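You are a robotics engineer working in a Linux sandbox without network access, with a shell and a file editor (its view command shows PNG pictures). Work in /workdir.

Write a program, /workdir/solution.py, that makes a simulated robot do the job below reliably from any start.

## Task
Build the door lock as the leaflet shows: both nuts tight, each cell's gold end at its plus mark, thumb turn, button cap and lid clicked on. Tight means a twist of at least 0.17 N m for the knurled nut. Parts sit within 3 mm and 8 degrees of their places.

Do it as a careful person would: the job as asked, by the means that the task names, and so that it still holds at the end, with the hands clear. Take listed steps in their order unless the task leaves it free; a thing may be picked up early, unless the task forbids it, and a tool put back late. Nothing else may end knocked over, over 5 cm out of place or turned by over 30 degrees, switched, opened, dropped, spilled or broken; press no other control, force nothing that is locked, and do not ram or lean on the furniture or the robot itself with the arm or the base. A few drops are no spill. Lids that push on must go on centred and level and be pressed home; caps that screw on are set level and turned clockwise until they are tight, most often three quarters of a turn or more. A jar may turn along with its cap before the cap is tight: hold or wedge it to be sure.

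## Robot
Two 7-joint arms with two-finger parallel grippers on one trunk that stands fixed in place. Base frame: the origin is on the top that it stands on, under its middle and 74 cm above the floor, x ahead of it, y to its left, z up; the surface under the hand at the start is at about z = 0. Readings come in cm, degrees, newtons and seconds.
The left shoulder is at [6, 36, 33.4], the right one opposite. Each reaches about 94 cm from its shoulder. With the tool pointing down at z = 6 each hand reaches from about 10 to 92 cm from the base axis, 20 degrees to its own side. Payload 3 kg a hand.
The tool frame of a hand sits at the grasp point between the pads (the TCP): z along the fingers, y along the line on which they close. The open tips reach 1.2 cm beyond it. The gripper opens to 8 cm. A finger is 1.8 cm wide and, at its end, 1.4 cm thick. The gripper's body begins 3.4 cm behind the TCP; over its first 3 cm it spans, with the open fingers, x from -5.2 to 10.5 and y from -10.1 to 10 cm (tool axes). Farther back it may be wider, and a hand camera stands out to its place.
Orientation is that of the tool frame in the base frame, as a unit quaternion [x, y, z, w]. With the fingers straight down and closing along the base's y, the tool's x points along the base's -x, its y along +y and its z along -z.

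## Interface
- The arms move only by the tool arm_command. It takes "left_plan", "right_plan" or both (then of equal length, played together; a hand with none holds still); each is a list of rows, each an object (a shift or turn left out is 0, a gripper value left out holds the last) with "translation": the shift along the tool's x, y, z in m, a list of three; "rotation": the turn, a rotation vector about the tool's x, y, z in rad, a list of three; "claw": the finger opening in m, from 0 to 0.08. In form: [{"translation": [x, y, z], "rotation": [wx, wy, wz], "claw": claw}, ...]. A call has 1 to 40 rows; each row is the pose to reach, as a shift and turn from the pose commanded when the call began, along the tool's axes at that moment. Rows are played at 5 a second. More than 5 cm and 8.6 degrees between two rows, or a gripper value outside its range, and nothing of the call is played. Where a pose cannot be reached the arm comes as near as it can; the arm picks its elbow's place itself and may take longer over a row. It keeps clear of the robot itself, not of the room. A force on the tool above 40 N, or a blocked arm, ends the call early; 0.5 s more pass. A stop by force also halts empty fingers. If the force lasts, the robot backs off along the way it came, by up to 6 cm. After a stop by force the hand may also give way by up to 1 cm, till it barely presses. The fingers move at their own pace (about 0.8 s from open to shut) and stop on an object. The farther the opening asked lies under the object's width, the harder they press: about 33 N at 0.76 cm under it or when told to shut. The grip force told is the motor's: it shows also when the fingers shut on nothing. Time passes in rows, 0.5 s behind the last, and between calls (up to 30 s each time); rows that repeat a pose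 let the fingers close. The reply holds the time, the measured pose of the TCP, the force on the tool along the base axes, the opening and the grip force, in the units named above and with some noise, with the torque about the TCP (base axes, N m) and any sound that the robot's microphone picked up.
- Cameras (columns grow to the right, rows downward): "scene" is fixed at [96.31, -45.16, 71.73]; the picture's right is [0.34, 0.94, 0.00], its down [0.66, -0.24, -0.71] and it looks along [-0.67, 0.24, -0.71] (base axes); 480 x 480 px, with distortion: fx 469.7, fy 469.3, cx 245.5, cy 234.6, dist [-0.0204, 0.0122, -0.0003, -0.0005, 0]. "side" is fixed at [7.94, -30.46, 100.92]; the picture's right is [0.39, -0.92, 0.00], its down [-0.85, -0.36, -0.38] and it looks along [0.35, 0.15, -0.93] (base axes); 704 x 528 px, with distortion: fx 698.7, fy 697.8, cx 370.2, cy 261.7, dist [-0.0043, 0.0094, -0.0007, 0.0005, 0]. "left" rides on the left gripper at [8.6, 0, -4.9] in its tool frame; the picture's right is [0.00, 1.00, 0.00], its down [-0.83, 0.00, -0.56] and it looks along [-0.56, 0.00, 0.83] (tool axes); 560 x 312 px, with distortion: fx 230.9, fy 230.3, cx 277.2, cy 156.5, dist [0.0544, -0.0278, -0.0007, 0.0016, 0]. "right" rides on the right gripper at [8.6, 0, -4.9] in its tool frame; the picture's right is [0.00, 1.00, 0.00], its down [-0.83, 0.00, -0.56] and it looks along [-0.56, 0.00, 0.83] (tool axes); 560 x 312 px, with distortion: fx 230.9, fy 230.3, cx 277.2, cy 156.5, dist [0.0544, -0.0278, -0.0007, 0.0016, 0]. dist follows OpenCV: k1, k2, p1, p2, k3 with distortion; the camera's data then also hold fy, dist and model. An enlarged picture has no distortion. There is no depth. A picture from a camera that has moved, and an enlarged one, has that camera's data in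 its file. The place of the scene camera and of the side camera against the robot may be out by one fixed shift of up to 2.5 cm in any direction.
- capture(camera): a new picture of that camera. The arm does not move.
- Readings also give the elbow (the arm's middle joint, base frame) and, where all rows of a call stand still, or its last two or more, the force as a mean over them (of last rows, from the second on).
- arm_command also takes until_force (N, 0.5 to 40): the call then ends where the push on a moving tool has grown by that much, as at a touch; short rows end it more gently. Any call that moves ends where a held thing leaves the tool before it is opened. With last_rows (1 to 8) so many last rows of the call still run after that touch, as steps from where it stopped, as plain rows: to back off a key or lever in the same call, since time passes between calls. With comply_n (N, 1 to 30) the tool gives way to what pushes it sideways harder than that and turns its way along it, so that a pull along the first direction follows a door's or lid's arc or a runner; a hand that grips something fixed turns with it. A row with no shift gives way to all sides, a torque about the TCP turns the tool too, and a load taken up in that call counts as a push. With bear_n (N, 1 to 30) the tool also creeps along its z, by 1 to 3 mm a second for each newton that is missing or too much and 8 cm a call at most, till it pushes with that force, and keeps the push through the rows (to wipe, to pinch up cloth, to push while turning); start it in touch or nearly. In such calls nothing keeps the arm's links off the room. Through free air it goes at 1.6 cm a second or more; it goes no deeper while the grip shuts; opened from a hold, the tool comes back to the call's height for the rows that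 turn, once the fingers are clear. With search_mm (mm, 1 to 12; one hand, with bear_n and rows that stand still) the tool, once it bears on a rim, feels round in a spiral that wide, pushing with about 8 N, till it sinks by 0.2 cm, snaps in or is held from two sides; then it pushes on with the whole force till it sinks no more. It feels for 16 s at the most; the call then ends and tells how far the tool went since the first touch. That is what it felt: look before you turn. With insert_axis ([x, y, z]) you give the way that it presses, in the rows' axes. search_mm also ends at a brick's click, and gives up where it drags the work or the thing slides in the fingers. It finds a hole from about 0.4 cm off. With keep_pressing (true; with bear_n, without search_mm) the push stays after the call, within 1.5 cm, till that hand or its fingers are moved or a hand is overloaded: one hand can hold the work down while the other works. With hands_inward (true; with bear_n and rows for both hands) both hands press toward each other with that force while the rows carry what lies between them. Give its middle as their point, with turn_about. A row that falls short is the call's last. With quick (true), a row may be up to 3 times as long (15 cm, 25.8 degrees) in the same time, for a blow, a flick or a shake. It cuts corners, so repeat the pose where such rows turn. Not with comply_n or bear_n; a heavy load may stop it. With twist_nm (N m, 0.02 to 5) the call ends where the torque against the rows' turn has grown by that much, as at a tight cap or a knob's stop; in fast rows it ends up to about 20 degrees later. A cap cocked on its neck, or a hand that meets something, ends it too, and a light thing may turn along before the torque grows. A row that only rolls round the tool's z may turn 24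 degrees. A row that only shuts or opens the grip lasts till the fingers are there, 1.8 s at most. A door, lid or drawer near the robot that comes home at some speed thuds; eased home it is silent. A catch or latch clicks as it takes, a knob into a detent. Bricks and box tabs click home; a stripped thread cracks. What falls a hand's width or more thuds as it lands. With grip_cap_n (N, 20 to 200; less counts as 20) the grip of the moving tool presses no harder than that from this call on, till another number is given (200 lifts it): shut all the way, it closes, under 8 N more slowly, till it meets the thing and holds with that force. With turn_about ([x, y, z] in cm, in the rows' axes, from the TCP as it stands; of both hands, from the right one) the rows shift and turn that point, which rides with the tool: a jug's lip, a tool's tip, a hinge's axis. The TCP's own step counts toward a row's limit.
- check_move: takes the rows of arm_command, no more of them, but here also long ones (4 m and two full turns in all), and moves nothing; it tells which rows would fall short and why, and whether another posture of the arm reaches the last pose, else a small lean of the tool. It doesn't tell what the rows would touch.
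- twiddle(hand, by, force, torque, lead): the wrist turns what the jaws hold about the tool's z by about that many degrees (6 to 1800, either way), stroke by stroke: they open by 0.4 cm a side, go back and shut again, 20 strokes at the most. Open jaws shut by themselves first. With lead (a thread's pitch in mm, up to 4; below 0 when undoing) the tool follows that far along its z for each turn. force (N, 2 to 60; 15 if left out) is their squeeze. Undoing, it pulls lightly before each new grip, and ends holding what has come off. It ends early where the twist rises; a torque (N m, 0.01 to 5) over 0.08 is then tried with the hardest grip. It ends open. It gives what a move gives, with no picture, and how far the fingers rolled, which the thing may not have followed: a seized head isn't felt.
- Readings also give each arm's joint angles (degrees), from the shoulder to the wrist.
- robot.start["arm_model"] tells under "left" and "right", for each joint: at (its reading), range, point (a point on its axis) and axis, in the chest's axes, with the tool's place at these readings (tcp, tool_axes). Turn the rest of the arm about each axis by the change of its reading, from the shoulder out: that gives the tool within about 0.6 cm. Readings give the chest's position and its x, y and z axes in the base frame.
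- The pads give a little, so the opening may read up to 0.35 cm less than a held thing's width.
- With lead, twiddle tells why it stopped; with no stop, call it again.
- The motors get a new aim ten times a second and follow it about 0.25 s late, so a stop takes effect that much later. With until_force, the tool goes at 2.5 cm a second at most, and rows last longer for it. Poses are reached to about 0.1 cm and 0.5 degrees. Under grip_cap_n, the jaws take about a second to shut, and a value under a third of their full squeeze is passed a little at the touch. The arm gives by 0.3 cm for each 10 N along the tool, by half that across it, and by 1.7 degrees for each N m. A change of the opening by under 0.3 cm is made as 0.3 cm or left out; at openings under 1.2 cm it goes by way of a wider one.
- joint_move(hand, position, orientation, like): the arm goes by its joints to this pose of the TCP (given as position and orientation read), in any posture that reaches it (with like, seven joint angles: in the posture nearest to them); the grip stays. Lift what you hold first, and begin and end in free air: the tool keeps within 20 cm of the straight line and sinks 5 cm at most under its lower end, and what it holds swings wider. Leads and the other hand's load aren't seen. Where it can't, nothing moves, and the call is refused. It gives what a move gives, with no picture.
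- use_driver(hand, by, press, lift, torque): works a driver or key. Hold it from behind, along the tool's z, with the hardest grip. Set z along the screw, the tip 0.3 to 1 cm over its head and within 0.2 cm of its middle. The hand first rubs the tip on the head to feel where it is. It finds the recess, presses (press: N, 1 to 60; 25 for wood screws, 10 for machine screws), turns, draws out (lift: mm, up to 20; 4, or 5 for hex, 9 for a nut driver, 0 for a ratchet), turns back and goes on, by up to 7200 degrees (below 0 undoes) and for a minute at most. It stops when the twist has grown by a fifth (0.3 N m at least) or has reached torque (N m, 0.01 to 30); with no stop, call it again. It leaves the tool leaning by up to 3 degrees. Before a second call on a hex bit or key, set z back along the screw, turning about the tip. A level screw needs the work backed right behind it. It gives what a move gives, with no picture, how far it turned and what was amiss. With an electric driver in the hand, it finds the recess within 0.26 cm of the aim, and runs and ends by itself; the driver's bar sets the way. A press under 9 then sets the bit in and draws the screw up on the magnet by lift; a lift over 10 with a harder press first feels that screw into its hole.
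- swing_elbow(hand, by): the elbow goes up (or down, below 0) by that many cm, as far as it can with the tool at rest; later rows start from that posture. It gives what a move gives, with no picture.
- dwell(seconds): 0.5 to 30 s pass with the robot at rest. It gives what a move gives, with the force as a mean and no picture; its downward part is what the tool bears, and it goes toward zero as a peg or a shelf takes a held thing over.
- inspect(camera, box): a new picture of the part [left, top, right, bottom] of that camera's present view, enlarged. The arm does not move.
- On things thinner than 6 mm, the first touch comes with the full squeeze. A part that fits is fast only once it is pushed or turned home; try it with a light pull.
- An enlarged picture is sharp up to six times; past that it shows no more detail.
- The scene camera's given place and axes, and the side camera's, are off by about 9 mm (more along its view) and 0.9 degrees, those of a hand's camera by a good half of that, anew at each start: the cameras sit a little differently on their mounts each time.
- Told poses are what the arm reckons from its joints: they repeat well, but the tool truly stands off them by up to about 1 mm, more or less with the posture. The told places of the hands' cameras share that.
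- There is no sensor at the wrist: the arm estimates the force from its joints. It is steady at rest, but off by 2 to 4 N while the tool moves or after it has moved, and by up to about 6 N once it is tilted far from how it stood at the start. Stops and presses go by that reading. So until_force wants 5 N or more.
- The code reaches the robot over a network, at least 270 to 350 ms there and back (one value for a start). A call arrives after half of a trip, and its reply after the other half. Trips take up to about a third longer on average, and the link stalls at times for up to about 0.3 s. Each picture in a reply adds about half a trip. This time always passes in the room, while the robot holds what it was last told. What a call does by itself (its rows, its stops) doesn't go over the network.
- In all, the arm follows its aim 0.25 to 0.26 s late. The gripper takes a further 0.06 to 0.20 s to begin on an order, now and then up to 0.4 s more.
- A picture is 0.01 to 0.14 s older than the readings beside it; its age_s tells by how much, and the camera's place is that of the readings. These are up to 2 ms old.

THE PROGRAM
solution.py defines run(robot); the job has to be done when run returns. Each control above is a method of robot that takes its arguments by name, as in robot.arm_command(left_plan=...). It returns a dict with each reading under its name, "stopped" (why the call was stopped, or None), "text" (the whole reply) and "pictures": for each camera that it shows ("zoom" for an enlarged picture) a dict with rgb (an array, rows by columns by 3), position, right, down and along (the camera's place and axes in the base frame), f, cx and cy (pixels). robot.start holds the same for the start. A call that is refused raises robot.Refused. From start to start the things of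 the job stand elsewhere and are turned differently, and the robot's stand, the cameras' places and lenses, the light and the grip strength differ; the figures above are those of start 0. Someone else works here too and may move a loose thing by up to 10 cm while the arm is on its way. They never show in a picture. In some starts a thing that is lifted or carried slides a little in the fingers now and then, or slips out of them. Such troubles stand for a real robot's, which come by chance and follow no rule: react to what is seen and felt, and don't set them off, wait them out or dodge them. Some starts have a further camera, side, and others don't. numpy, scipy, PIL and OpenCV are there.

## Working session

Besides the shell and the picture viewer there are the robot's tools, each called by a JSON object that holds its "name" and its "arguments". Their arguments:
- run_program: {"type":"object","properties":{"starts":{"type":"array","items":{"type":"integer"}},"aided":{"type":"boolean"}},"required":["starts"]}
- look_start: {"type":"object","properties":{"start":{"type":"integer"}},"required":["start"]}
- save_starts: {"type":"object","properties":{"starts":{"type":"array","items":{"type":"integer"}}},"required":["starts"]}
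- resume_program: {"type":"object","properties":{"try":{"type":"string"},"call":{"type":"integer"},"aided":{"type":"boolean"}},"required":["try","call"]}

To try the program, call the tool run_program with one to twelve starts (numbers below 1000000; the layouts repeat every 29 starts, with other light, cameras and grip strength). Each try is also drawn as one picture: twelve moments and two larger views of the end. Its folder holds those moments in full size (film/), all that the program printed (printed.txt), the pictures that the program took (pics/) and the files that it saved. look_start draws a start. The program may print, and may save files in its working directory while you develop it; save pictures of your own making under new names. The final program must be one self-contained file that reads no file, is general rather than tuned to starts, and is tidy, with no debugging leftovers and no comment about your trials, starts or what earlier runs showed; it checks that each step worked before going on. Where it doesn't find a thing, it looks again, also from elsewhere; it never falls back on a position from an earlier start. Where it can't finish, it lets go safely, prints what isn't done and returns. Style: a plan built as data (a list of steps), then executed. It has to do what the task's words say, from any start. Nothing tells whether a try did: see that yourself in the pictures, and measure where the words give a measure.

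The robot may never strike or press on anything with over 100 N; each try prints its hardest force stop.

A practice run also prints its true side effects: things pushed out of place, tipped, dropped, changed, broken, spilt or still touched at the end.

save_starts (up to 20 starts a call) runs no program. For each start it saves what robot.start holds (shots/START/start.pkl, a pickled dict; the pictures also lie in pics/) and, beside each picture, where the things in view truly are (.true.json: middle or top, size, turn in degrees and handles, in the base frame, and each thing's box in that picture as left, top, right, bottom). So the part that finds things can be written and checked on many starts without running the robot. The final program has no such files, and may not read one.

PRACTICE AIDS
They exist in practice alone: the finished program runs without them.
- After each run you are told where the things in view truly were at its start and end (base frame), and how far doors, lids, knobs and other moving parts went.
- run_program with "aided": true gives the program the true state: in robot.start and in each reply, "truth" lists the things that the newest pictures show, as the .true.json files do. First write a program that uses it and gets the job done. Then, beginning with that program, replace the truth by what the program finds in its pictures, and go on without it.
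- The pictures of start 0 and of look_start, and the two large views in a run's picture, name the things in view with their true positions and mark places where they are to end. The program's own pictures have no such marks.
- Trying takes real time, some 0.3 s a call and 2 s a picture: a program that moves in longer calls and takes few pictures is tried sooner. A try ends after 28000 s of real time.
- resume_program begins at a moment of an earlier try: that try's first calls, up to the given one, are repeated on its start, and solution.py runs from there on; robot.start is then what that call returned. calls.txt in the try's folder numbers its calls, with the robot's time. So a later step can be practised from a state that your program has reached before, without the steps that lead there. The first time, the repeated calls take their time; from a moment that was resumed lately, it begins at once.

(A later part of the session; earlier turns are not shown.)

```bash
cd /workdir && for s in 17 5; do echo == $s; grep -n "where it was sent" runs/037_start$s/trace.txt | head -2 | cut -c1-900; done; echo; awk -F: '$1>=640 && $1<=790' runs/037_start17/trace.txt | grep -v "hit\|look there" | cut -c1-220 | head -70
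```

```text
== 17
234:547:    !! trouble: the left hand did not get where it was sent stopped in row 9 (left hand): the held thing left the tool; the commanded pose is now the measured one {'left_position': [36.24, 1.8, 13.46], 'left_force': [-0.1, 0.4, -4.1], 'left_joint angles': [139.4, 36.4, -75.8, 153.5, 3.5, 10.2, -102.2]}
317:764:    !! trouble: the right hand did not get where it was sent  {'right_position': [30.94, 10.88, 14.47], 'right_force': [-0.1, -0.5, 0.0], 'right_joint angles': [48.5, 24.0, 13.5, 113.2, -2.9, 65.0, -121.5]}
== 5
825:2312:    !! trouble: the left hand did not get where it was sent left hand out of reach, approached as far as the arm can: row 3 (row 3: the arm would meet the robot's body; short by 0.4 cm and 0.0 degrees) {'left_position': [18.83, -31.39, 4.14], 'left_force': [-0.6, -0.6, 1.8], 'left_joint angles': [58.4, 55.2, 20.6, 81.5, 6.7, 56.7, -119.9]}
830:2322:    !! trouble: the left hand did not get where it was sent left hand out of reach, approached as far as the arm can: row 4 (row 4: the arm would meet the robot's body; short by 0.7 cm and 0.0 degrees) {'left_position': [18.79, -31.36, 3.99], 'left_force': [-0.3, 0.1, 1.4], 'left_joint angles': [34.9, 72.4, 55.5, 80.1, -35.2, 62.4, -98.8]}

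643: near [0.07 -0.01 0.01 0.00 -0.00 0.76] 0.97 TRUE [0.12 -0.08 -0.15] -178 tilt 169
645: grip [0.25 0.27 -0.68 -0.35 0.03 -0.38] 0.00 4.71 [27.20]
646:    !! trouble: the fingers did not get it right
646: == cell clearing left 2.14 4.71 0.00 1398.60 daring 0.00 
652: near [-0.28 -0.06 -0.01 -0.00 0.00 -2.50] 0.21 TRUE [0.54 0.25 -0.06] -164 tilt 146
652:    !! trouble: it is not under the hand
656: examine button cap [43.74 -16.54 0.00] -0.18 0 ['0:0.67/0.54', '0:0.67/0.54'] TRUE [0.04 0.16 0.00] -6 tilt 0
657: examine cell [27.64 3.88 0.00] -64.58 None ['90:0.22/0.18', '90:0.12/0.11', '90:0.18/0.14', '90:0.22/0.21', '90:0.16/0.15', '90:0.16/0.14', '90:0.17/0.12', '90:0.20/0.14', '90:0.19/0.15', '90:0.19/0.15', '90:0.17/0.
666: study cell [29.16 -16.61 2.50] 3 (np.float64(0.0), [28.4, -16.9, 2.1], 0) ['0.81/0.95', '0.80/0.95', '0.80/0.96', '0.80/0.93'] [([27.5, -12.7, 2.3], 69), ([28.4, -16.9, 2.3], 146), ([24.9, -10.2, 2.3], 11), ([26.3, 
669: examine button cap [43.74 -16.54 0.00] 0.97 0 ['0:0.62/0.50', '0:0.63/0.52'] TRUE [0.01 0.14 0.00] -6 tilt 0
670: examine cell [27.83 3.76 0.00] -61.62 None ['90:0.22/0.17', '90:0.23/0.17', '90:0.27/0.24', '90:0.25/0.23', '90:0.24/0.19', '90:0.25/0.17', '90:0.19/0.13', '90:0.20/0.14', '90:0.31/0.21', '90:0.22/0.16', '90:0.20/0.
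679: study cell [31.29 -16.43 2.50] 3 (np.float64(0.0), [28.4, -16.9, 2.1], 1) ['0.80/0.93', '0.79/0.93', '0.79/0.90', '0.78/0.87'] [([27.5, -12.7, 2.3], 69), ([28.4, -16.9, 2.3], 146), ([24.9, -10.2, 2.3], 11), ([26.3, 
679: GAVEUP cell no hand can take the cell
679: == buzzer relay left 9.74 1.40 15.00 1495.50 daring 0.00 
683: examine buzzer [19.20 -26.39 0.00] -120.90 0 ['0:0.97/1.16'] TRUE [0.06 0.06 -0.05] 6 tilt 0
685: near [0.06 -0.02 -0.07 0.00 0.00 -0.28] 1.00 TRUE [0.01 0.02 -0.12] 6 tilt 0
687: grip [-0.01 -0.03 0.01 0.03 0.17 0.01] 1.26 1.40 [34.70]
691: in hand [0.77 0.07 -0.63 -0.01 0.00 0.40] 0.65 [0.02 -0.01 -0.04 -0.14 0.67 0.41] 0.95 1.26
693: set down [0.01 -0.05 -0.05] [-2.00 2.90 -0.30]
695: == buzzer direct left 7.16 1.40 0.00 1558.40 daring 0.00 
699: examine buzzer [52.52 -24.89 0.00] -44.93 0 ['0:0.91/1.09'] TRUE [-0.07 0.06 -0.05] 2 tilt 0
701: near [-0.02 -0.00 -0.05 -0.00 0.00 -0.51] 0.91 TRUE [-0.08 0.07 -0.10] 1 tilt 0
703: grip [-0.00 -0.02 -0.00 0.05 0.10 0.07] 1.29 1.40 [34.80]
706: TESTDROP buzzer [6.72 4.94 6.23]
708:    !! trouble: test drop
709: DROPPED buzzer [39.55 -17.67 13.94] [([40.4, -12.1, 0.0], 90)]
713: examine button cap [43.71 -16.56 0.00] 0.70 0 ['0:0.67/0.55', '0:0.68/0.54'] TRUE [0.04 0.10 0.00] -6 tilt 0
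714: examine buzzer [40.32 -12.14 0.00] 0.00 90 ['0:0.37/0.44', '0:0.36/0.43', '0:0.37/0.44', '90:0.70/0.85', '90:0.73/0.87', '90:0.88/1.06', '90:0.91/1.09', '90:0.91/1.09', '90:0.68/0.82', '90:0.70/0.85', '90:0.73/0.87'
723: study buzzer [39.55 -17.67 2.50] 3 (np.float64(90.0), [40.4, -12.1, 0.6], 1) ['0.93/0.97', '0.91/0.99', '0.94/0.95', '0.90/0.99'] [([40.4, -12.1, 0.7], 90)]
723: == buzzer righting right 22.22 1.40 30.00 1605.50 daring 0.00 
731: examine button cap [43.74 -16.60 0.00] 0.66 0 ['0:0.97/0.74', '0:0.96/0.74'] TRUE [-0.01 0.08 0.00] -5 tilt 0
732: examine buzzer [40.37 -12.14 -0.12] 99.95 90 ['90:0.97/1.12', '90:0.98/1.16', '90:0.90/1.06', '90:0.90/1.07', '90:0.90/1.07', '90:0.95/1.14', '90:0.97/1.15', '90:0.98/1.17', '90:0.90/1.04', '90:0.90/1.06', '90:0.92/
734: examine buzzer [40.23 -12.15 0.00] 101.02 90 ['90:0.97/1.16', '90:0.98/1.18', '90:0.67/0.80', '90:0.67/0.80', '90:0.73/0.88', '90:0.90/1.08', '90:0.90/1.08', '90:0.93/1.11', '90:0.66/0.79', '90:0.67/0.80', '90:0.73/
735: near [-0.01 0.02 -0.03 0.00 0.00 -0.25] 0.94 TRUE [-0.76 -0.19 0.61] 0 tilt 90
737: grip [0.01 -0.06 -0.22 -0.04 0.25 0.07] 1.26 1.40 [34.60]
740:    >> joint_move thud stopped (right hand): the held thing left the tool; the commanded pose is now the measured one
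740:    !! trouble: the right arm was stopped on its way
741: DROPPED buzzer [61.29 -48.97 13.29] [([61.8, -65.1, 0.0], 90)]
746: examine buzzer [61.76 -64.92 0.00] 0.00 90 ['0:0.51/0.61', '0:0.51/0.61', '0:0.38/0.37', '90:0.97/1.17', '90:0.97/1.17', '90:0.07/0.07', '90:0.59/0.70', '90:0.67/0.81', '90:0.93/1.11', '90:0.91/1.09', '90:0.91/1.09'
746: == buzzer righting right 7.65 1.40 0.00 1660.30 daring 0.00 
750: examine buzzer [61.75 -65.03 0.00] 21.76 90 ['90:0.99/1.19', '90:0.99/1.19', '90:0.62/0.70', '90:0.62/0.73', '90:0.56/0.63', '90:0.92/1.11', '90:0.92/1.11', '90:0.92/1.11', '90:0.62/0.72', '90:0.62/0.73', '90:0.54/0
752: examine buzzer [61.77 -65.05 0.00] 21.84 90 ['90:0.99/1.15', '90:0.99/1.15', '90:0.35/0.31', '90:0.59/0.52', '90:0.50/0.43', '90:0.92/1.10', '90:0.92/1.09', '90:0.92/1.09', '90:0.37/0.37', '90:0.57/0.57', '90:0.57/0
753: near [0.00 0.04 -0.02 0.00 -0.00 -0.06] 0.93 TRUE [-0.35 0.73 0.62] 1 tilt 90
755: grip [0.04 -0.03 0.02 0.06 0.09 -0.05] 1.26 1.40 [34.40]
761:    >> joint_move thud stopped (right hand): the held thing left the tool; the commanded pose is now the measured one
761:    !! trouble: the right arm was stopped on its way
762: DROPPED buzzer [30.65 10.57 13.15] [([25.1, 7.9, 0.0], 90)]
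764:    !! trouble: the right hand did not get where it was sent  {'right_position': [30.94, 10.88, 14.47], 'right_force': [-0.1, -0.5, 0.0], 'right_joint angles': [48.5, 24.0, 13.5, 113.2, -2.9, 65.0, -121.5]}
773: study buzzer [30.65 10.57 2.50] 3 (np.float64(90.0), [25.1, 7.9, 0.7], 4) ['0.87/1.00', '0.87/1.00', '0.87/0.99', '0.87/0.99'] [([25.1, 7.9, 0.7], 90)]
773: == buzzer righting left 32.05 1.40 40.00 1712.60 daring 0.00 
782: examine buzzer [25.17 7.87 -0.04] -28.31 90 ['90:0.88/1.05', '90:0.88/1.05', '90:0.63/0.76', '90:0.56/0.67', '90:0.60/0.72', '90:0.92/1.11', '90:0.92/1.11', '90:0.92/1.11', '90:0.63/0.76', '90:0.65/0.78', '90:0.60/0
784: examine buzzer [25.14 7.95 0.00] -28.46 90 ['90:0.97/1.17', '90:0.94/1.13', '90:0.89/1.05', '90:0.87/1.05', '90:0.90/1.08', '90:0.94/1.13', '90:0.97/1.16', '90:0.94/1.12', '90:0.89/1.06', '90:0.87/1.04', '90:0.90/1.
785: near [0.01 0.12 -0.00 -0.00 0.00 -0.13] 0.95 TRUE [0.36 0.62 0.64] 0 tilt 90
787: grip [0.02 -0.00 0.04 0.05 -0.14 -0.20] 1.26 1.40 [35.20]
```

```bash
cd /workdir && cat src/d_shapes.py | sed -n 1,257p
```

```text
# ---------------------------------------------------------------- the lock and its parts
# A part's frame lies on its underside. The base's frame lies on the table, x toward the bolt, y toward the leaflet.

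DECK = 1.6
SLOTS = (-9.0, -7.2, -5.4, -3.6)
STUDS = ((-0.7, 0.5), (9.3, 4.0))
SPINDLE, POST, RING, BOLT_PIN, CRADLE = (4.2, 1.0), (7.1, 1.7), (6.8, 4.25), (6.4, -2.4), (1.0, 3.2)
STEM = (-3.5, -3.6)
ALONG, ACROSS = (0, 180), (90, 270)


def underside(mark):
    return mark.moved(turn(x=180))


def blurred(solid):
    return Solid(solid.points, solid.colour, solid.facing, sharp=False)


def slab(x, y, z, colour, side=None):
    """A box whose top face shows as a face of its own."""
    return [block(x, y, z, colour if side is None else side), patch(x, y, z[1], colour)]


def peg(x, y, z, r, colour, bevel=0.0, side=None):
    return [rod(x, y, z, r, colour if side is None else side, bevel), disc(x, y, z[1], r - bevel, colour)]


def roller(axis, span, z, r, colour):
    """A cylinder that lies along x (axis 0) or y (axis 1) at height z."""
    return rod(0, 0, span, r, colour).moved(shift(z=z) @ (turn(x=-90) if axis else turn(y=90)))


def base_shape():
    solids = [block((-13.12, 13.61), (-7.37, 7.37), (0, 1.26), 'grey', 0.1)]
    solids += slab((-10.7, 10.72), (-5.91, 5.91), (1.26, DECK), 'steel', '')
    solids += [rod(x, y, (1.26, 1.31), 0.36, '') for x in (-12.19, 12.62) for y in (-6.4, 6.4)]
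    solids += [patch((-10.02, -2.55), (-2.55, 2.55), DECK, 'black')]
    solids += [block((x - 0.15, x + 0.15), (-2.55, 2.55), (DECK, 2.26), 'black') for x in np.arange(-9.9, -2, 1.8)]
    for side in (-1, 1):
        section = ((2.95, DECK), (2.95, 2.58), (2.55, DECK), (2.55, 2.32))
        solids.append(Solid([(x, side * y, z) for x in (-10.02, -2.55) for y, z in section], 'black'))
        solids.append(block((9.0, 9.94), sorted(BOLT_PIN[1] + side * np.array([1.05, 1.35])), (DECK, 2.16), ''))
        end = CRADLE[0] + side * np.array([1.75, 1.45, 0.8])
        solids.append(block(sorted(end[:2]), (1.95, 4.45), (DECK, 1.96), 'black'))
        solids += [block(sorted(end[1:]), y, (DECK, 1.96), 'black') for y in ((1.95, 2.25), (4.15, 4.45))]
        x = 1.3 + side * 1.9
        solids += [rod(x, -4.4, (DECK, 2.17), 0.4, 'gold'), rod(x, -4.4, (2.17, 2.87), 0.176, 'gold', 0.05)]
    solids += [rod(*RING, (DECK, 1.99), 1.05, 'black'), disc(*RING, 1.99, 0.75, '')]
    solids += [block((-0.3, 2.9), (-2.2, -1.7), (DECK, 2.15), 'black')]
    solids += peg(*BOLT_PIN, (DECK, 2.68), 0.3, '', 0.1)
    for at, collar, step, r, top in [(STUDS[0], 0.42, 4.63, 0.295, 5.88), (STUDS[1], 0.42, 4.63, 0.295, 5.88),
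                                     (SPINDLE, 0.6, 2.19, 0.295, 6.68), (POST, 0.5, 2.18, 0.245, 3.89)]:
        solids += [rod(*at, (DECK, step), collar, '')] + peg(*at, (step, top), r, '', 0.1)
    return solids


def plus_mark(slot, end):
    """Points on the gold plate that marks the plus end of a slot, if it is at this end."""
    return [(slot + x, y * end, DECK) for x in (-0.38, 0.38) for y in (1.28, 2.12)]


def gear_shape(root, hub, bore, colour):
    return ([blurred(rod(0, 0, (0, 0.55), root + 0.13, colour)), disc(0, 0, 0.6, root, colour)]
            + peg(0, 0, (0.6, 1.6), hub, colour) + [disc(0, 0, 1.6, bore, '')]
            + [underside(disc(0, 0, 0, root, colour)), underside(disc(0, 0, 0, bore, ''))])


def finger_marks(opening):
    """The sides of both fingers that face the camera, in the tool frame."""
    return [Solid([(0.87, side * (opening / 2 + y), z) for y in span for z in (-0.545, 1.115)], colour, (1, 0, 0))
            for side in (-1, 1) for span, colour in (((0.0, 0.936), 'black'), ((0.936, 1.433), 'white'))]


def hand_boxes(opening, closing_to=None):
    """Boxes (low and high corner, tool frame) round fingers, body and camera."""
    inner = (opening if closing_to is None else closing_to) / 2
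    boxes = [((-3.2, -10.3, -13), (3.2, 10.3, -3.4)), ((-5.3, -3, -13), (-3.2, 3, -5.2)),
             ((6.3, -2.3, -9), (11, 2.3, -3.6))]
    for x, thick, z in ((0.9, 1.44, (-0.55, TIP)), (1.07, 1.9, (-1.6, -0.55)), (1.07, 2.65, (-3.4, -1.6))):
        boxes += [((-x, inner, z[0]), (x, opening / 2 + thick, z[1])), ((-x, -opening / 2 - thick, z[0]), (x, -inner, z[1]))]
    return np.array(boxes, float)


def finger_solids(opening):
    return [block(*box.T, '') for box in hand_boxes(opening)[3:]]


@dataclass(eq=False)
class Grip:
    """Where the pads meet a part, how far the tips go past that, the width there, and the turns of the hand that suit.

    Not every grip leaves room for fitting the part.
    """
    centre: tuple
    depth: float
    width: float
    yaws: tuple = ALONG
    fits: bool = False


@dataclass(eq=False)
class Kind:
    """A kind of part. It is the same when turned by `period`, and has about the same colours when moved by `doubts`.

    `falls` are the turns in which it may come to rest after a fall. Each makes a Kind of its own: the same `part`,
    moved by `rest`.
    """
    name: str
    solids: list
    period: float = 360
    grips: tuple = ()
    doubts: tuple = (np.eye(4),)
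    falls: tuple = ()
    part: 'Kind' = None
    rest: np.ndarray = None

    def __post_init__(self):
        if self.part is None:
            self.part, self.rest = self, np.eye(4)

    @cached_property
    def lies(self):
        """The part upright and in each way that it may lie after a fall."""
        return [self, *map(self.fallen, self.falls)]

    def fallen(self, fall):
        rest = shift(*-apply(fall, self.middle)[:2], -(self.points @ fall[2, :3]).min()) @ fall
        solids = placed(self.solids, rest)
        for solid in solids:
            solid.sharp |= fall is not OVER
        grips = []
        for grip in self.grips:
            ways = [(rest @ pose(yaw=yaw + more))[:3, 1] for yaw in grip.yaws for more in range(0, 360, max(self.period, 90))]
            yaws = {round(np.degrees(np.arctan2(-x, y))) % 360 for x, y, z in ways if abs(z) < 0.4}
            grips.append(Grip(apply(rest, grip.centre), grip.depth, grip.width, tuple(sorted(yaws))))
        period = self.period if fall is OVER else 360
        return Kind(self.name, solids, period, tuple(grip for grip in grips if grip.yaws),
                    tuple(turn(z=yaw) for yaw in range(0, period, 30)), part=self, rest=rest)

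    def perched(self, at):
        """The part turned as at this pose, with every grip in which the pads would meet it squarely from both sides."""
        kind = self.fallen(shift(*-at[:3, 3]) @ at)
        skin, grips = np.vstack([s.skin(0.12) for s in kind.solids if s.facing is None]), {}
        for grip, depth, yaw in itertools.product(self.grips, (0.55, 0.3, 0.05), range(0, 180, 10)):
            place = pose(apply(kind.rest, grip.centre), yaw)
            local = apply(inv(place), skin)
            local = local[(np.abs(local[:, :2]) < (0.9, 4.4)).all(1) & (local[:, 2] > -depth)]
            low, high = local[:, 1].min(initial=9), local[:, 1].max(initial=-9)
            near, far = (local[(np.abs(local[:, 1] - side) < 0.05) & (local[:, 2] > 0.12 - depth)][:, ::2] for side in (low, high))
            askew = cdist(near, far).min(initial=9) / (high - low)
            if askew < 0.3 and 0.7 < high - low < 7:
                way = (*np.round(place[:3, 3] / 0.3), depth, round(yaw / 30))
                option = Grip(apply(place, [0, (low + high) / 2, 0]), depth, high - low, (yaw, yaw + 180))
                grips[way] = min(grips.get(way, (np.inf,)), (high - low + askew, option), key=lambda item: item[0])
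        return replace(kind, grips=tuple(grip for _, grip in sorted(grips.values(), key=lambda item: item[0])), doubts=(np.eye(4),))

    @cached_property
    def points(self):
        return np.vstack([s.points for s in self.solids])

    @cached_property
    def radius(self):
        return norm(self.points[:, :2]).max()

    @cached_property
    def height(self):
        return self.points[:, 2].max()

    @cached_property
    def middle(self):
        """About where the weight is."""
        return self.skin.mean(0)

    @cached_property
    def lift(self):
        """The height of the hand at which the part clears the lock."""
        return 11 + self.height + self.radius / 7

    @cached_property
    def core(self):
        """Points all through the inside."""
        spans = zip(self.points.min(0), self.points.max(0))
        grid = np.array(list(itertools.product(*(np.linspace(low, high, 13) for low, high in spans))))
        return grid[depth_in(grid, self.solids) > 0.05]

    @cached_property
    def skin(self):
        """Points all over the surface."""
        return np.vstack([s.skin(0.25 + self.radius / 40) for s in self.solids if s.facing is None])


ROUND = 15
EITHER_WAY = (np.eye(4), turn(z=180))
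SIDE, OVER = turn(x=90), turn(x=180)
BASE = Kind('base', base_shape())
CELL = Kind('cell', [roller(1, (-2.5, 0.9), 0.7, 0.7, 'teal'), roller(1, (0.9, 2.36), 0.7, 0.7, 'gold'),
                     roller(1, (2.36, 2.5), 0.7, 0.22, '')],
            360, (Grip((0, 0, 0.75), 0.35, 5.0, fits=True), Grip((0, 0, 0.75), 0.25, 1.4, ACROSS),
                  *(Grip((0, y, 0.7), 0.48, 1.4, ACROSS) for y in (0, 1.4, -1.4))), EITHER_WAY, (SIDE,))
BUZZER = Kind('buzzer', [*peg(0, 0, (0, 1.3), 0.69, 'dark'), disc(0, 0, 1.3, 0.14, ''), underside(disc(0, 0, 0, 0.69, 'dark'))],
              ROUND, (Grip((0, 0, 1.02), 0.32, 1.4, fits=True), *(Grip((0, 0, z), 0.55, 1.4) for z in (0.75, 0.4))),
              falls=(SIDE, OVER))
BOLT = Kind('bolt', slab((-3.17, 1.86), (-1, 1), (0, 1.2), 'steel')
            + [block((1.86, 3.2), (-0.98, 0.98), (0, 1.3), 'gold', 0.2), disc(-2.14, 0, 1.2, 0.38, ''),
               underside(disc(-2.14, 0, 0, 0.38, ''))],
            360, (Grip((-0.65, 0, 0.7), 0.4, 2.0, fits=True), Grip((-0.5, 0, 0.9), 0.3, 2.0, fits=True),
                  Grip((0, 0, 0.95), 0.3, 6.4, ACROSS, True), Grip((-2, 0, 1.0), 0.3, 2.0, fits=True), Grip((1.5, 0, 0.7), 0.4, 2.0)),
            EITHER_WAY, (SIDE, turn(y=90), turn(y=-90)))
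BOARD = Kind('board', slab((-2.49, 2.49), (-1.79, 1.79), (0, 0.17), 'board')
             + [block((-0.95, 0.95), (-0.9, 0.5), (0.17, 1.6), 'blue', 0.08),
                block((1.55, 2.24), (0.2, 1.4), (0.17, 0.67), 'white'),
                block((-2.15, -1.25), (0.35, 1.25), (0.17, 0.33), 'black')]
             + [mark for x in (-1.9, 1.9) for mark in (disc(x, -1.18, 0.17, 0.26, ''), underside(disc(x, 1.18, 0, 0.26, '')))],
             360, (Grip((0, -0.2, 1.1), 0.55, 1.4, fits=True), Grip((0, -0.2, 1.25), 0.4, 1.9, ACROSS),
                   Grip((0, 0, 0.1), 0.5, 3.6), Grip((0, 0, 0.1), 0.5, 5.0, ACROSS)),
             falls=(OVER, turn(x=-145), turn(x=123)))
MOTOR = Kind('motor', [block((-1.4, 1.4), (-0.89, 0.89), (0, 1.7), 'steel', 0.28), patch((-1.19, -0.6), (-0.6, 0.6), 1.71, 'red'),
                       roller(0, (1.4, 2.0), 0.88, 0.15, ''), roller(0, (2.0, 3.63), 0.88, 0.36, 'white')],
             360, (Grip((0.1, 0, 1.0), 0.4, 1.8, fits=True), Grip((1.1, 0, 0.88), 0.55, 5.0, ACROSS),
                   Grip((0, 0, 0.85), 0.55, 1.8)), falls=(SIDE, turn(x=-90), OVER, turn(y=-90)))
LARGE_GEAR = Kind('large gear', gear_shape(1.65, 0.85, 0.34, 'white'),
                  ROUND, (Grip((0, 0, 1.25), 0.47, 1.7, fits=True), Grip((0, 0, 0.35), 0.5, 3.1)),
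                  falls=(SIDE, turn(x=124), OVER))
SMALL_GEAR = Kind('small gear', gear_shape(1.07, 0.65, 0.29, 'orange'),
                  ROUND, (Grip((0, 0, 1.25), 0.43, 1.3, fits=True), Grip((0, 0, 0.35), 0.5, 2.1)), falls=(turn(x=112), OVER))
COVER = Kind('cover', slab((-6.29, 6.29), (-5.79, 5.79), (0, 3.4), 'steel', '')
             + peg(-0.1, 1, (3.4, 4.5), 2.1, 'steel', side='') + [disc(-0.1, 1, 4.5, 0.38, '')]
             + [disc(x - 4.3, y, 3.4, 0.4, '') for x, y in STUDS] + peg(*STEM, (3.4, 4.0), 0.4, '', 0.08),
             360, (Grip((-0.1, 1, 4.1), 0.52, 4.2, tuple(np.arange(22.5, 360, 45)), True),),
             tuple(turn(z=yaw) for yaw in range(0, 360, 90)))
NUT = Kind('nut', [blurred(rod(0, 0, (0, 0.37), 0.72, 'gold')), rod(0, 0, (0.35, 1.34), 1.215, 'gold'),
                   disc(0, 0, 1.4, 1.19, 'gold'), disc(0, 0, 1.4, 0.317, ''),
                   underside(disc(0, 0, -0.33, 1.19, 'gold')), underside(disc(0, 0, 0, 0.317, ''))],
           ROUND, (Grip((0, 0, 0.85), 0.45, 2.4, fits=True), Grip((0, 0, 0.6), 0.55, 2.4)), falls=(shift(z=-0.2) @ SIDE, OVER))
CAP = Kind('button cap', peg(0, 0, (0, 1.2), 0.945, 'red', 0.1)
           + [underside(disc(0, 0, 0, 0.945, 'red')), underside(disc(0, 0, 0, 0.44, ''))],
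           ROUND, (Grip((0, 0, 0.7), 0.42, 1.9, fits=True), Grip((0, 0, 0.35), 0.55, 1.9)), falls=(turn(x=84), OVER))
TURN = Kind('thumb turn', [rod(0, 0, (0, 0.7), 1.49, 'black'), block((-1.69, 1.69), (-0.445, 0.445), (0.67, 2.2), 'black', 0.28),
                           underside(disc(0, 0, 0, 0.36, ''))],
            180, (Grip((0, 0, 1.55), 0.6, 0.9, fits=True), Grip((0, 0, 1.45), 0.45, 3.4, ACROSS), Grip((0, 0, 0.4), 0.5, 2.9)),
            tuple(turn(z=a) for a in range(0, 180, 20)), (turn(x=122), turn(y=77), OVER))
LID = Kind('lid', [block((-4.1, 4.1), (-3.3, 3.3), (-0.1, 2.2), 'black', 0.22),
                   block((-1.77, 1.77), (-0.6, 0.6), (1.95, 3.2), 'grey', 0.28)],
           180, (Grip((0, 0, 2.8), 0.42, 1.2, fits=True), Grip((0, 0, 2.8), 0.42, 3.4, ACROSS), Grip((0, 0, 1.2), 0.5, 6.6)),
           falls=(SIDE, turn(y=90), turn(x=160), OVER))
RACK = Kind('rack', [block((-7.4, 7.4), (-1.49, 1.49), (0, 0.5), 'wood', 0.05)]
            + [block((x + side - 0.125, x + side + 0.125), (-1.49, 1.49), (0.5, 0.9), 'wood')
               for x in (-5.7, -1.9, 1.9, 5.7) for side in (-0.87, 0.87)],
            180, (), tuple(shift(x) for x in np.linspace(-3.8, 3.8, 9)))
LEAFLET = Kind('leaflet', placed([patch((-21, 21), (0, 30.2), 0, ''), patch((-21, 21), (0, 9), 0.01, 'paper', False)],
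                                 turn(x=61.5)))
LEAFLET_STAND = Solid([(x, y, z) for x in (-21, 21) for y, z in ((0, 0), (14.4, 26.6), (20, 26.6), (20, 0))], '')
BEHIND_BASE = Solid([(x, y, z) for x in (-30, 30) for y, z in ((22, 0), (34, 28), (42, 28), (42, 0))], '')
PARTS = {CELL: 4, BUZZER: 1, BOLT: 1, BOARD: 1, MOTOR: 1, LARGE_GEAR: 1, SMALL_GEAR: 1, COVER: 1, NUT: 2, CAP: 1, TURN: 1, LID: 1}
```

```bash
cd /workdir && awk -F: '$1>=787 && $1<=900' runs/037_start17/trace.txt | grep -v "hit\|look there\|examine" | cut -c1-420 | head -40; echo; grep -h "where it was sent" runs/037_start{3,14,23,24,25,0,1}/trace.txt | cut -c1-260
```

```text
787: grip [0.02 -0.00 0.04 0.05 -0.14 -0.20] 1.26 1.40 [35.20]
792: in hand [0.17 0.01 -0.09 0.00 -0.00 -0.02] 0.59 [0.07 -0.00 -0.02 -0.22 -1.81 0.66] 0.90 1.26
794: set down [0.00 0.07 -0.10] [-0.90 1.90 -1.10]
799: == buzzer righting right 11.09 1.40 24.00 1771.20 daring 0.00 
810: near [-0.10 -0.00 -0.10 0.00 -0.00 -0.03] 0.99 TRUE [0.09 -0.08 1.15] 4 tilt 180
812: grip [-0.01 0.02 0.03 0.06 0.07 0.05] 1.29 1.40 [35.20]
816: in hand [-1.25 0.03 0.95 0.00 0.01 -0.52] 0.55 [-0.12 -0.00 -0.01 -0.04 -1.21 0.11] 0.99 1.29
818: set down [-0.00 -0.01 0.02] [2.10 -1.10 4.00]
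823: == buzzer righting right 12.31 1.40 24.00 1843.40 daring 0.00 
830: near [0.02 -0.06 -0.10 0.00 0.00 -0.12] 0.96 TRUE [-0.00 -0.46 0.55] -1 tilt 90
830:    !! trouble: there is no room for the fingers
830: == buzzer righting right 16.95 1.40 15.00 1860.70 daring 0.00 
839: near [0.00 -0.02 -0.04 -0.00 0.00 -0.02] 0.96 TRUE [0.02 -0.53 0.60] -1 tilt 90
841: grip [0.03 -0.04 0.01 0.05 0.25 -0.28] 1.26 1.40 [34.70]
846:    >> joint_move thud stopped (right hand): the held thing left the tool; the commanded pose is now the measured one
846:    !! trouble: the right arm was stopped on its way
847: DROPPED buzzer [52.08 -51.56 13.08] []
854: == buzzer righting right 12.56 1.40 24.00 1905.00 daring 0.00 
861: near [-0.07 0.00 -0.06 -0.00 -0.00 0.29] 0.99 
863: grip [0.01 0.04 -0.05 0.05 -0.18 0.16] 1.29 1.40 [35.10]
867: in hand [-0.08 -0.01 0.12 0.00 -0.00 -0.03] 0.99 [-0.09 -0.00 0.14 0.09 -0.25 0.13] 0.99 1.29
869: set down [0.05 -0.02 -0.05] [2.40 0.80 -0.60]
875: == buzzer righting left 16.55 1.40 15.00 1962.50 daring 0.00 
886: near [0.00 0.02 -0.04 -0.00 0.00 0.14] 0.87 TRUE [-0.01 -0.70 0.61] 1 tilt 90
887:    !! trouble: the left hand did not get where it was sent left hand out of reach, approached as far as the arm can: row 24 (row 24: the arm is stretched; short by 0.2 cm and 4.0 degrees) {'left_position': [29.39, -35.91, 1.89], 'left_force': [-0.9, -0.3, -3.2], 'left_joint angles': [69.6, 84.2, 17.0, 25.8, -25.5, 83.8, -29.4]}
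887: == buzzer righting left 14.20 1.40 40.00 1997.00 daring 0.00 
888:    !! trouble: the left hand did not get where it was sent left hand out of reach, approached as far as the arm can: row 3 (row 3: the arm would meet the other arm; short by 0.4 cm and 0.0 degrees) {'left_position': [29.2, -36.1, 3.34], 'left_force': [-0.8, -0.1, -2.2], 'left_joint angles': [74.2, 78.7, 0.2, 32.5, -8.5, 80.9, -31.8]}
888: == buzzer righting left 20.11 1.40 40.00 2000.40 daring 0.00 
889:    !! trouble: the left hand did not get where it was sent left hand out of reach, approached as far as the arm can: row 1 (row 1: the arm would meet the other arm; short by 0.6 cm and 0.0 degrees) {'left_position': [29.22, -36.08, 3.3], 'left_force': [-0.6, 0.0, -2.7], 'left_joint angles': [74.1, 78.8, 0.3, 32.5, -8.6, 80.9, -31.8]}
889: == buzzer righting left 24.76 1.40 40.00 2003.80 daring 0.00 
890:    !! trouble: the left hand did not get where it was sent left hand out of reach, approached as far as the arm can: row 1 (row 1: the arm would meet the other arm; short by 0.6 cm and 0.0 degrees) {'left_position': [29.22, -36.08, 3.3], 'left_force': [-0.5, 0.1, -2.7], 'left_joint angles': [74.1, 78.8, 0.3, 32.5, -8.6, 80.9, -31.8]}
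890: == buzzer righting left 32.10 1.40 40.00 2007.20 daring 0.00 
891:    !! trouble: the left hand did not get where it was sent left hand out of reach, approached as far as the arm can: row 1 (row 1: the arm would meet the other arm; short by 0.6 cm and 0.0 degrees) {'left_position': [29.22, -36.08, 3.3], 'left_force': [-0.6, 0.0, -2.7], 'left_joint angles': [74.1, 78.8, 0.3, 32.5, -8.6, 80.9, -31.8]}
891: == buzzer righting left 36.17 1.40 40.00 2011.50 daring 0.00 
892:    !! trouble: the left hand did not get where it was sent left hand out of reach, approached as far as the arm can: row 1 (row 1: the arm would meet the other arm; short by 0.6 cm and 0.0 degrees) {'left_position': [29.21, -36.08, 3.3], 'left_force': [-0.7, 0.1, -2.7], 'left_joint angles': [74.1, 78.8, 0.3, 32.5, -8.6, 80.9, -31.8]}
892: == buzzer righting left 40.76 1.40 40.00 2015.70 daring 0.00 
893:    !! trouble: the left hand did not get where it was sent left hand out of reach, approached as far as the arm can: row 1 (row 1: the arm would meet the other arm; short by 0.6 cm and 0.0 degrees) {'left_position': [29.22, -36.08, 3.3], 'left_force': [-0.6, 0.1, -2.7], 'left_joint angles': [74.1, 78.8, 0.3, 32.5, -8.6, 80.9, -31.8]}
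893: == buzzer righting left 48.20 1.40 40.00 2020.00 daring 0.00 
894:    !! trouble: the left hand did not get where it was sent left hand out of reach, approached as far as the arm can: row 1 (row 1: the arm would meet the other arm; short by 0.6 cm and 0.0 degrees) {'left_position': [29.22, -36.08, 3.3], 'left_force': [-0.6, 0.1, -2.7], 'left_joint angles': [74.1, 78.8, 0.3, 32.5, -8.6, 80.9, -31.8]}
894: == buzzer righting left 19.15 1.40 15.00 2024.70 daring 0.00 

120:    !! trouble: the left hand did not get where it was sent stopped in row 8 (left hand): the held thing left the tool; the commanded pose is now the measured one {'left_position': [25.33, -12.54, 12.84], 'left_force': [-0.1, 2.7, -3.3], 'left_joint angles
353:    !! trouble: the left hand did not get where it was sent stopped in row 7 (left hand): the held thing left the tool; the commanded pose is now the measured one {'left_position': [15.14, -5.94, 8.04], 'left_force': [-0.4, -0.7, -2.6], 'left_joint angles'
557:    !! trouble: the left hand did not get where it was sent stopped in row 5 (left hand): the held thing left the tool; the commanded pose is now the measured one {'left_position': [22.05, -37.6, 5.34], 'left_force': [1.6, 0.8, -4.4], 'left_joint angles': 
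1652:    !! trouble: the left hand did not get where it was sent stopped in row 4 (left hand): the held thing left the tool; the commanded pose is now the measured one {'left_position': [28.62, -12.43, 9.89], 'left_force': [0.8, 1.1, -2.2], 'left_joint angles'
1193:    !! trouble: the left hand did not get where it was sent stopped in row 8 (left hand): the held thing left the tool; the commanded pose is now the measured one {'left_position': [34.96, -18.66, 16.57], 'left_force': [0.6, 0.3, -0.6], 'left_joint angles
247:    !! trouble: the left hand did not get where it was sent stopped in row 6 (left hand): the held thing left the tool; the commanded pose is now the measured one {'left_position': [20.46, -24.29, 7.71], 'left_force': [-0.6, 0.6, 1.4], 'left_joint angles':
291:    !! trouble: the right hand did not get where it was sent stopped in row 9 (right hand): the held thing left the tool; the commanded pose is now the measured one {'right_position': [59.83, -48.6, 12.78], 'right_force': [0.5, 0.9, -0.4], 'right_joint ang
1294:    !! trouble: the left hand did not get where it was sent left hand out of reach, approached as far as the arm can: row 8 (row 8: the arm is stretched; short by 1.4 cm and 0.0 degrees) {'left_position': [54.92, -18.33, 12.1], 'left_force': [-0.1, 0.4, 0
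1295:    !! trouble: the left hand did not get where it was sent left hand out of reach, approached as far as the arm can: row 2 (row 2: the arm is stretched; short by 0.8 cm and 0.0 degrees) {'left_position': [54.89, -18.2, 12.65], 'left_force': [-1.3, -0.1, 
1296:    !! trouble: the left hand did not get where it was sent left hand out of reach, approached as far as the arm can: row 1 (row 1: the arm is stretched; short by 0.3 cm and 0.0 degrees) {'left_position': [54.92, -18.17, 13.03], 'left_force': [-2.2, 1.2, 
1297:    !! trouble: the left hand did not get where it was sent left hand out of reach, approached as far as the arm can: row 2 (row 2: the arm is stretched; short by 0.8 cm and 0.0 degrees) {'left_position': [54.91, -18.19, 13.55], 'left_force': [-0.2, 1.5, 
1811:    !! trouble: the right hand did not get where it was sent stopped in row 7 (right hand): the held thing left the tool; the commanded pose is now the measured one {'right_position': [45.33, -31.14, 9.86], 'right_force': [2.6, 0.4, -1.2], 'right_joint an
1269:    !! trouble: the left hand did not get where it was sent left hand out of reach, approached as far as the arm can: row 11 (row 11: the arm is stretched; short by 0.5 cm and 0.0 degrees) {'left_position': [54.6, -26.94, 7.9], 'left_force': [0.8, 0.1, -0
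600:    !! trouble: the left hand did not get where it was sent stopped in row 8 (left hand): the held thing left the tool; the commanded pose is now the measured one {'left_position': [35.15, -23.73, 8.58], 'left_force': [-1.4, 2.6, 2.7], 'left_joint angles':
1913:    !! trouble: the left hand did not get where it was sent stopped in row 7 (left hand): the held thing left the tool; the commanded pose is now the measured one {'left_position': [36.02, -19.48, 16.82], 'left_force': [-1.2, 5.4, 1.6], 'left_joint angles
1666:    !! trouble: the left hand did not get where it was sent stopped in row 7 (left hand): the held thing left the tool; the commanded pose is now the measured one {'left_position': [56.59, -16.55, 9.92], 'left_force': [-2.9, 0.3, -2.0], 'left_joint angles
2557:    !! trouble: the right hand did not get where it was sent stopped in row 1 (right hand): the held thing left the tool; the commanded pose is now the measured one {'right_position': [40.64, -20.15, 8.8], 'right_force': [0.9, -2.3, 0.7], 'right_joint ang
217:    !! trouble: the left hand did not get where it was sent stopped in row 8 (left hand): the held thing left the tool; the commanded pose is now the measured one {'left_position': [51.6, -13.27, 10.67], 'left_force': [-0.8, 0.6, -2.5], 'left_joint angles'
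307:    !! trouble: the left hand did not get where it was sent stopped in row 7 (left hand): the held thing left the tool; the commanded pose is now the measured one {'left_position': [31.06, -39.07, 9.88], 'left_force': [2.9, -1.9, -0.9], 'left_joint angles'
1452:    !! trouble: the left hand did not get where it was sent stopped in row 8 (left hand): the held thing left the tool; the commanded pose is now the measured one {'left_position': [27.86, -27.38, 18.24], 'left_force': [-0.5, -3.0, -1.3], 'left_joint angl
```

```bash
cd /workdir && awk -F: '$1>=950 && $1<=1060' runs/037_start14/trace.txt | grep -v "hit\|look there" | cut -c1-250 | head -40; echo; awk -F: '$1>=1220 && $1<=1300' runs/037_start3/trace.txt | grep -v "hit\|look there" | cut -c1-250 | head -24
```

```text
955: TESTDROP cover [4.30 0.91 13.64]
956:    !! trouble: test drop
957: DROPPED cover [34.98 -18.81 13.65] [([34.3, -19.6, 1.6], 0)]
971: study cover [34.98 -18.81 2.50] 3 (np.float64(0.0), [34.5, -19.5, 3.5], 0) ['0.88/0.97', '0.65/0.96', '0.41/0.90', '0.40/0.90'] [([34.3, -19.6, 3.9], 0)]
971: == cover clearing left 1.72 4.20 0.00 1945.10 daring 0.00 
980: near [-0.19 0.01 -0.04 -0.01 -0.02 0.13] 0.88 TRUE [-0.06 0.06 -0.10] -0 tilt 0
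982: grip [-0.00 -0.00 -0.02 0.19 0.20 -0.14] 3.78 4.20 [45.10]
985: in hand [-0.03 0.02 0.07 -0.02 -0.11 0.34] 0.87 [-0.01 0.00 0.06 -0.24 -0.43 0.15] 0.90 3.78
987: set down [-0.08 0.02 -0.08] [-4.10 4.30 3.40]
1000: study cover [34.46 -19.48 2.50] 3 (np.float64(0.0), [34.5, -19.5, 3.4], 0) ['0.88/0.98', '0.63/0.98', '0.43/0.89', '0.39/0.91'] [([34.4, -19.6, 3.9], 0)]
1000: == cover clearing left 1.92 4.20 0.00 2009.60 daring 0.00 
1005: near [-0.02 0.03 0.00 -0.01 -0.01 0.03] 0.88 TRUE [-0.00 0.07 -0.15] -1 tilt 0
1007: grip [-0.03 0.00 -0.00 -0.07 0.09 0.19] 3.81 4.20 [44.90]
1010: in hand [0.04 0.00 -0.03 -0.03 -0.03 -0.62] 0.88 [0.05 0.00 -0.03 -0.10 -0.25 -0.65] 0.88 3.81
1012: set down [-0.06 0.03 0.02] [-2.00 0.10 3.20]
1025: study cover [34.45 -19.48 2.50] 3 (np.float64(0.0), [34.5, -19.5, 3.5], 0) ['0.86/0.98', '0.61/0.97', '0.42/0.91', '0.37/0.89'] [([34.4, -19.5, 3.9], 0)]
1025: == cover clearing left 1.93 4.19 0.00 2065.50 daring 0.00 
1030: near [-0.09 0.05 -0.03 0.01 -0.01 -0.09] 0.88 TRUE [-0.03 -0.03 -0.14] -0 tilt 0
1032: grip [0.00 0.00 -0.02 0.01 0.15 0.24] 3.81 4.19 [44.50]
1035: in hand [-0.01 -0.00 -0.01 -0.06 0.02 -0.15] 0.89 [-0.01 -0.00 -0.01 -0.14 0.09 -0.16] 0.89 3.81
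1037: set down [-0.07 0.01 0.26] [-1.10 0.20 0.60]
1050: study cover [34.49 -19.49 2.50] 3 (np.float64(0.0), [34.4, -19.4, 3.4], 0) ['0.87/0.98', '0.62/0.97', '0.40/0.90', '0.32/0.91'] [([34.4, -19.5, 3.9], 0)]
1050: == cover clearing left 1.72 4.20 0.00 2120.70 daring 0.00 
1055: near [-0.06 0.03 0.01 -0.02 -0.03 0.08] 0.93 TRUE [-0.09 0.04 -0.14] -0 tilt 0
1057: grip [-0.01 0.02 -0.01 0.00 0.03 0.07] 3.78 4.20 [45.10]
1060: in hand [0.03 0.01 0.00 -0.00 -0.06 -0.09] 0.89 [0.03 0.01 0.00 -0.01 -0.15 -0.12] 0.89 3.78

1222: TESTDROP cover [-4.43 -0.12 16.76]
1223:    !! trouble: test drop
1224: DROPPED cover [28.08 -13.39 16.75] [([26.9, -12.6, 2.3], 8)]
1244: study cover [28.08 -13.39 2.50] 3 (np.float64(0.0), [27.0, -12.7, 4.3], 9) ['0.79/1.00', '0.79/1.00', '0.32/0.89', '0.30/0.92'] [([26.9, -12.6, 4.6], 8)]
1244: == cover clearing left 1.77 4.21 0.00 2534.30 daring 0.00 
1249: near [-0.06 0.17 -0.10 0.01 0.00 -0.08] 0.85 TRUE [0.23 -0.18 -0.05] 0 tilt 8
1251: grip [-0.02 0.02 -0.01 0.12 -0.04 0.05] 3.56 4.21 [35.40]
1254: in hand [0.06 0.08 0.00 -0.04 0.01 2.08] 0.73 [0.07 -0.00 0.00 -0.84 0.01 2.10] 0.81 3.56
1256: set down [0.04 0.00 -0.03] [0.20 0.80 -1.20]
1269: study cover [27.03 -12.66 2.50] 3 (np.float64(0.0), [27.1, -12.6, 4.1], 8) ['0.87/1.00', '0.86/1.00', '0.35/0.94', '0.34/0.95'] [([27.0, -12.7, 4.6], 8)]
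1269: == cover clearing left 1.78 4.21 0.00 2592.30 daring 0.00 
1274: near [0.04 -0.05 0.04 0.03 0.01 0.07] 0.84 TRUE [0.28 -0.27 -0.06] 0 tilt 8
1276: grip [0.01 -0.00 -0.06 -0.25 0.08 -0.02] 3.56 4.21 [36.10]
1279: in hand [-0.00 -0.03 0.02 0.04 -0.02 2.65] 0.75 [-0.02 0.03 0.03 1.10 -0.14 2.38] 0.94 3.56
1281: set down [0.01 -0.02 0.05] [-1.90 1.60 3.80]
1294: study cover [27.08 -12.64 2.50] 3 (np.float64(0.0), [27.0, -12.5, 4.2], 8) ['0.84/1.00', '0.84/1.00', '0.34/0.87', '0.30/0.96'] [([27.0, -12.6, 4.6], 8)]
1294: == cover clearing left 1.80 4.22 0.00 2650.30 daring 0.00 
1299: near [0.05 -0.07 0.02 0.03 0.01 0.05] 0.95 TRUE [0.24 -0.31 -0.07] -0 tilt 8
```

```bash
cd /workdir && cat t_disc.py grab.py | head -80; awk -F: '$1>=555 && $1<=660' runs/037_start28/trace.txt | grep -v "hit\|look there" | cut -c1-230 | head -24
```

```text
"""t_disc.py run:call ... : redo a study offline"""
from lib import *
import re
def studies(run):
    for l in open(f'runs/{run}/trace.txt'):
        m=re.match(r'(\d+): study ([a-z ]+) \[(.*?)\] (\d) ',l)
        if m: yield int(m[1]),KINDS[m[2]],np.array(m[3].split(),float),int(m[4])
def setup(L,call,part,middle,n):
    calls=[c for c in L if 0<c<=call][-n:]; e=L[calls[-1]]; b=Bench(state(e)); reach=7.5+part.radius
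    solids=[*b.solids(middle,reach),LEAFLET_STAND.moved(e['state']['tall'])] if e['state']['tall'] is not None else b.solids(middle,reach)
    views=[(p,solids+placed(finger_solids(p.opening),p.tool)) for p in (pic(L[c]) for c in calls)]
    tr=[t for c in calls for t in L[c]['read'].get('truth',[]) if KIND.get(t['name']) is part]
    return views,solids,tr
def centre(kind,at):
    P=kind.part.points; return apply(at@kind.rest,(P.min(0)+P.max(0))/2)
if __name__=='__main__':
    ims=[]
    for a in sys.argv[1:]:
        run,call=a.split(':'); L=load(run)
        for c,part,middle,n in studies(run):
            if c!=int(call): continue
            views,solids,tr=setup(L,c,part,middle,n); LAST[:]=[]; t=time.time()
            f=discover(views,part,middle,7.5,solids); print(a,part.name,f and (centre(*f).round(1),round(tilt_of(f[1]@f[0].rest))),sorted({(tuple(t['centre']),t.get('tilt')) for t in tr}),round(time.time()-t))
            seen=[]
            for k,e,col,at,cnt,sunk,sc in sorted(LAST,key=lambda x:-x[4]*(x[1]-.4)*(x[2]+.2)):
                if len(seen)<4 and all(norm(centre(k,at)-s)>.6 for s in seen): seen.append(centre(k,at)); print(f'    {centre(k,at).round(1)} tilt {tilt_of(at@k.rest):.0f} e {e:.2f} c {col:.2f} n {cnt:.0f} sunk {sunk:.2f} s {sc:.2f}')
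            for p,h in views: ims.append(overlay(p,f[0].solids,f[1],h,1.1) if f else overlay(p,[],np.eye(4),(),1.1))
    montage(ims,'view/a.png',3,1)
from lib import *
# grab.py cols scale run:call ...  (raw pictures; +call draws overlay)
ims=[];C={}
for a in sys.argv[3:]:
    r,c=a.split(':'); L=C.setdefault(r,None) or load(r if '_' in r else int(r)); C={r:L}; k=float(sys.argv[2])
    ims.append(draw(L[int(c)],k) if c[0]=='+' else cv2.resize(pic(L[int(c)]).rgb[...,::-1],None,fx=k,fy=k,interpolation=cv2.INTER_CUBIC))
montage(ims,'view/a.png',int(sys.argv[1]),1,sys.argv[3:])
555: grip [-0.01 0.04 0.03 -0.10 -0.06 -0.12] 2.01 2.00 [29.20]
560: TESTDROP bolt [5.95 -2.73 6.72]
562:    !! trouble: test drop
563: DROPPED bolt [27.83 -29.72 14.01] [([28.4, -34.4, 1.8], 160)]
567: examine bolt [15.04 -34.51 0.00] -173.50 None ['90:0.05/0.04', '90:0.04/0.03', '90:0.03/0.02', '90:0.03/0.02', '90:0.02/0.01', '90:0.04/0.02', '90:0.09/0.05', '90:0.04/0.02', '90:0.04/0.02', '90:0.02/0.01', '90:0.03/0.01', '9
568: examine bolt [14.98 -35.78 0.00] -176.38 None ['90:0.04/0.03', '90:0.04/0.02', '90:0.04/0.03', '90:0.04/0.03', '90:0.22/0.08', '90:0.33/0.13', '90:0.05/0.03', '90:0.06/0.03', '90:0.03/0.02', '90:0.02/0.01', '90:0.02/0.01', '9
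569: examine bolt [14.58 -33.05 0.00] 179.41 None ['90:0.10/0.06', '90:0.15/0.07', '90:0.03/0.02', '90:0.02/0.02', '90:0.02/0.01', '90:0.03/0.01', '90:0.24/0.07', '90:0.04/0.02', '90:0.03/0.02', '90:0.03/0.02', '90:0.02/0.01', '90
570: examine bolt [27.42 -9.52 0.00] -84.62 None ['90:0.14/0.06', '90:0.15/0.06', '90:0.13/0.05', '90:0.09/0.04', '90:0.13/0.05', '90:0.10/0.04', '90:0.14/0.07', '90:0.07/0.03', '90:0.12/0.05', '90:0.14/0.05', '90:0.19/0.07', '90:
571: examine bolt [40.68 -13.37 0.00] -171.16 None ['90:0.17/0.07', '90:0.09/0.04', '90:0.17/0.06', '90:0.24/0.09', '90:0.18/0.07', '90:0.11/0.04', '90:0.18/0.06', '90:0.09/0.03', '90:0.18/0.06', '90:0.20/0.07', '90:0.20/0.08', '9
572: examine bolt [40.93 -15.38 0.00] 0.17 None ['90:0.11/0.04', '90:0.13/0.05', '90:0.15/0.05', '90:0.22/0.08', '90:0.15/0.05', '90:0.10/0.04', '90:0.21/0.09', '90:0.24/0.10', '90:0.17/0.06', '90:0.35/0.14', '90:0.21/0.08', '90:0
573: examine bolt [40.49 -11.94 0.00] -177.02 None ['90:0.21/0.07', '90:0.17/0.06', '90:0.15/0.05', '90:0.32/0.11', '90:0.27/0.09', '90:0.14/0.05', '90:0.16/0.06', '90:0.15/0.05', '90:0.27/0.09', '90:0.26/0.09', '90:0.15/0.05', '9
583: study bolt [27.83 -29.72 2.50] 3 (np.float64(0.0), [28.5, -34.5, 2.5], 21) ['0.87/0.93', '0.87/0.93', '0.63/0.95', '0.56/0.94'] [([28.4, -34.4, 2.5], 160)]
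583: == bolt clearing left 11.93 4.07 0.00 1137.80 daring 0.00 
589: near [0.05 0.04 0.05 -0.01 -0.00 -0.26] 0.65 TRUE [0.24 0.21 0.09] -1 tilt 160
591: grip [0.13 0.40 -0.20 -0.35 -0.07 -0.36] 1.97 4.07 [28.80]
592:    !! trouble: the fingers did not get it right
592: == bolt clearing left 11.05 2.29 0.00 1161.30 daring 0.00 
599: near [-0.05 -0.16 -0.00 0.00 -0.00 2.38] 0.14 FALSE [1.27 1.05 0.18] 47 tilt 170
599:    !! trouble: it is not under the hand
604: examine bolt [15.19 -38.10 0.00] 167.62 None ['90:0.24/0.13', '90:0.03/0.03', '90:0.02/0.01', '90:0.01/0.01', '90:0.02/0.01', '90:0.02/0.01', '90:0.04/0.03', '90:0.22/0.11', '90:0.02/0.01', '90:0.03/0.02', '90:0.02/0.02', '90
605: examine bolt [10.46 -43.01 0.00] 102.22 None ['90:0.20/0.17', '90:0.15/0.13', '90:0.07/0.07', '90:0.12/0.10', '90:0.06/0.06', '90:0.03/0.02', '90:0.18/0.14', '90:0.15/0.12', '90:0.11/0.10', '90:0.09/0.07', '90:0.03/0.02', '90
606: examine bolt [42.08 -22.43 0.00] -176.62 90 ['90:0.34/0.16', '90:0.23/0.12', '90:0.22/0.11', '90:0.26/0.13', '90:0.24/0.11', '90:0.49/0.18', '90:0.26/0.14', '90:0.18/0.09', '90:0.15/0.07', '90:0.24/0.11', '90:0.19/0.09', '90:
606: == bolt righting left 9.89 2.00 24.00 1183.10 daring 0.00 
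611: examine bolt [41.36 -23.29 0.00] 154.76 None ['90:0.03/0.01', '90:0.02/0.01', '90:0.07/0.02', '90:0.06/0.03', '90:0.11/0.04', '90:0.14/0.06', '90:0.01/0.01', '90:0.05/0.02', '90:0.09/0.03', '90:0.02/0.01', '90:0.07/0.02', '90
```

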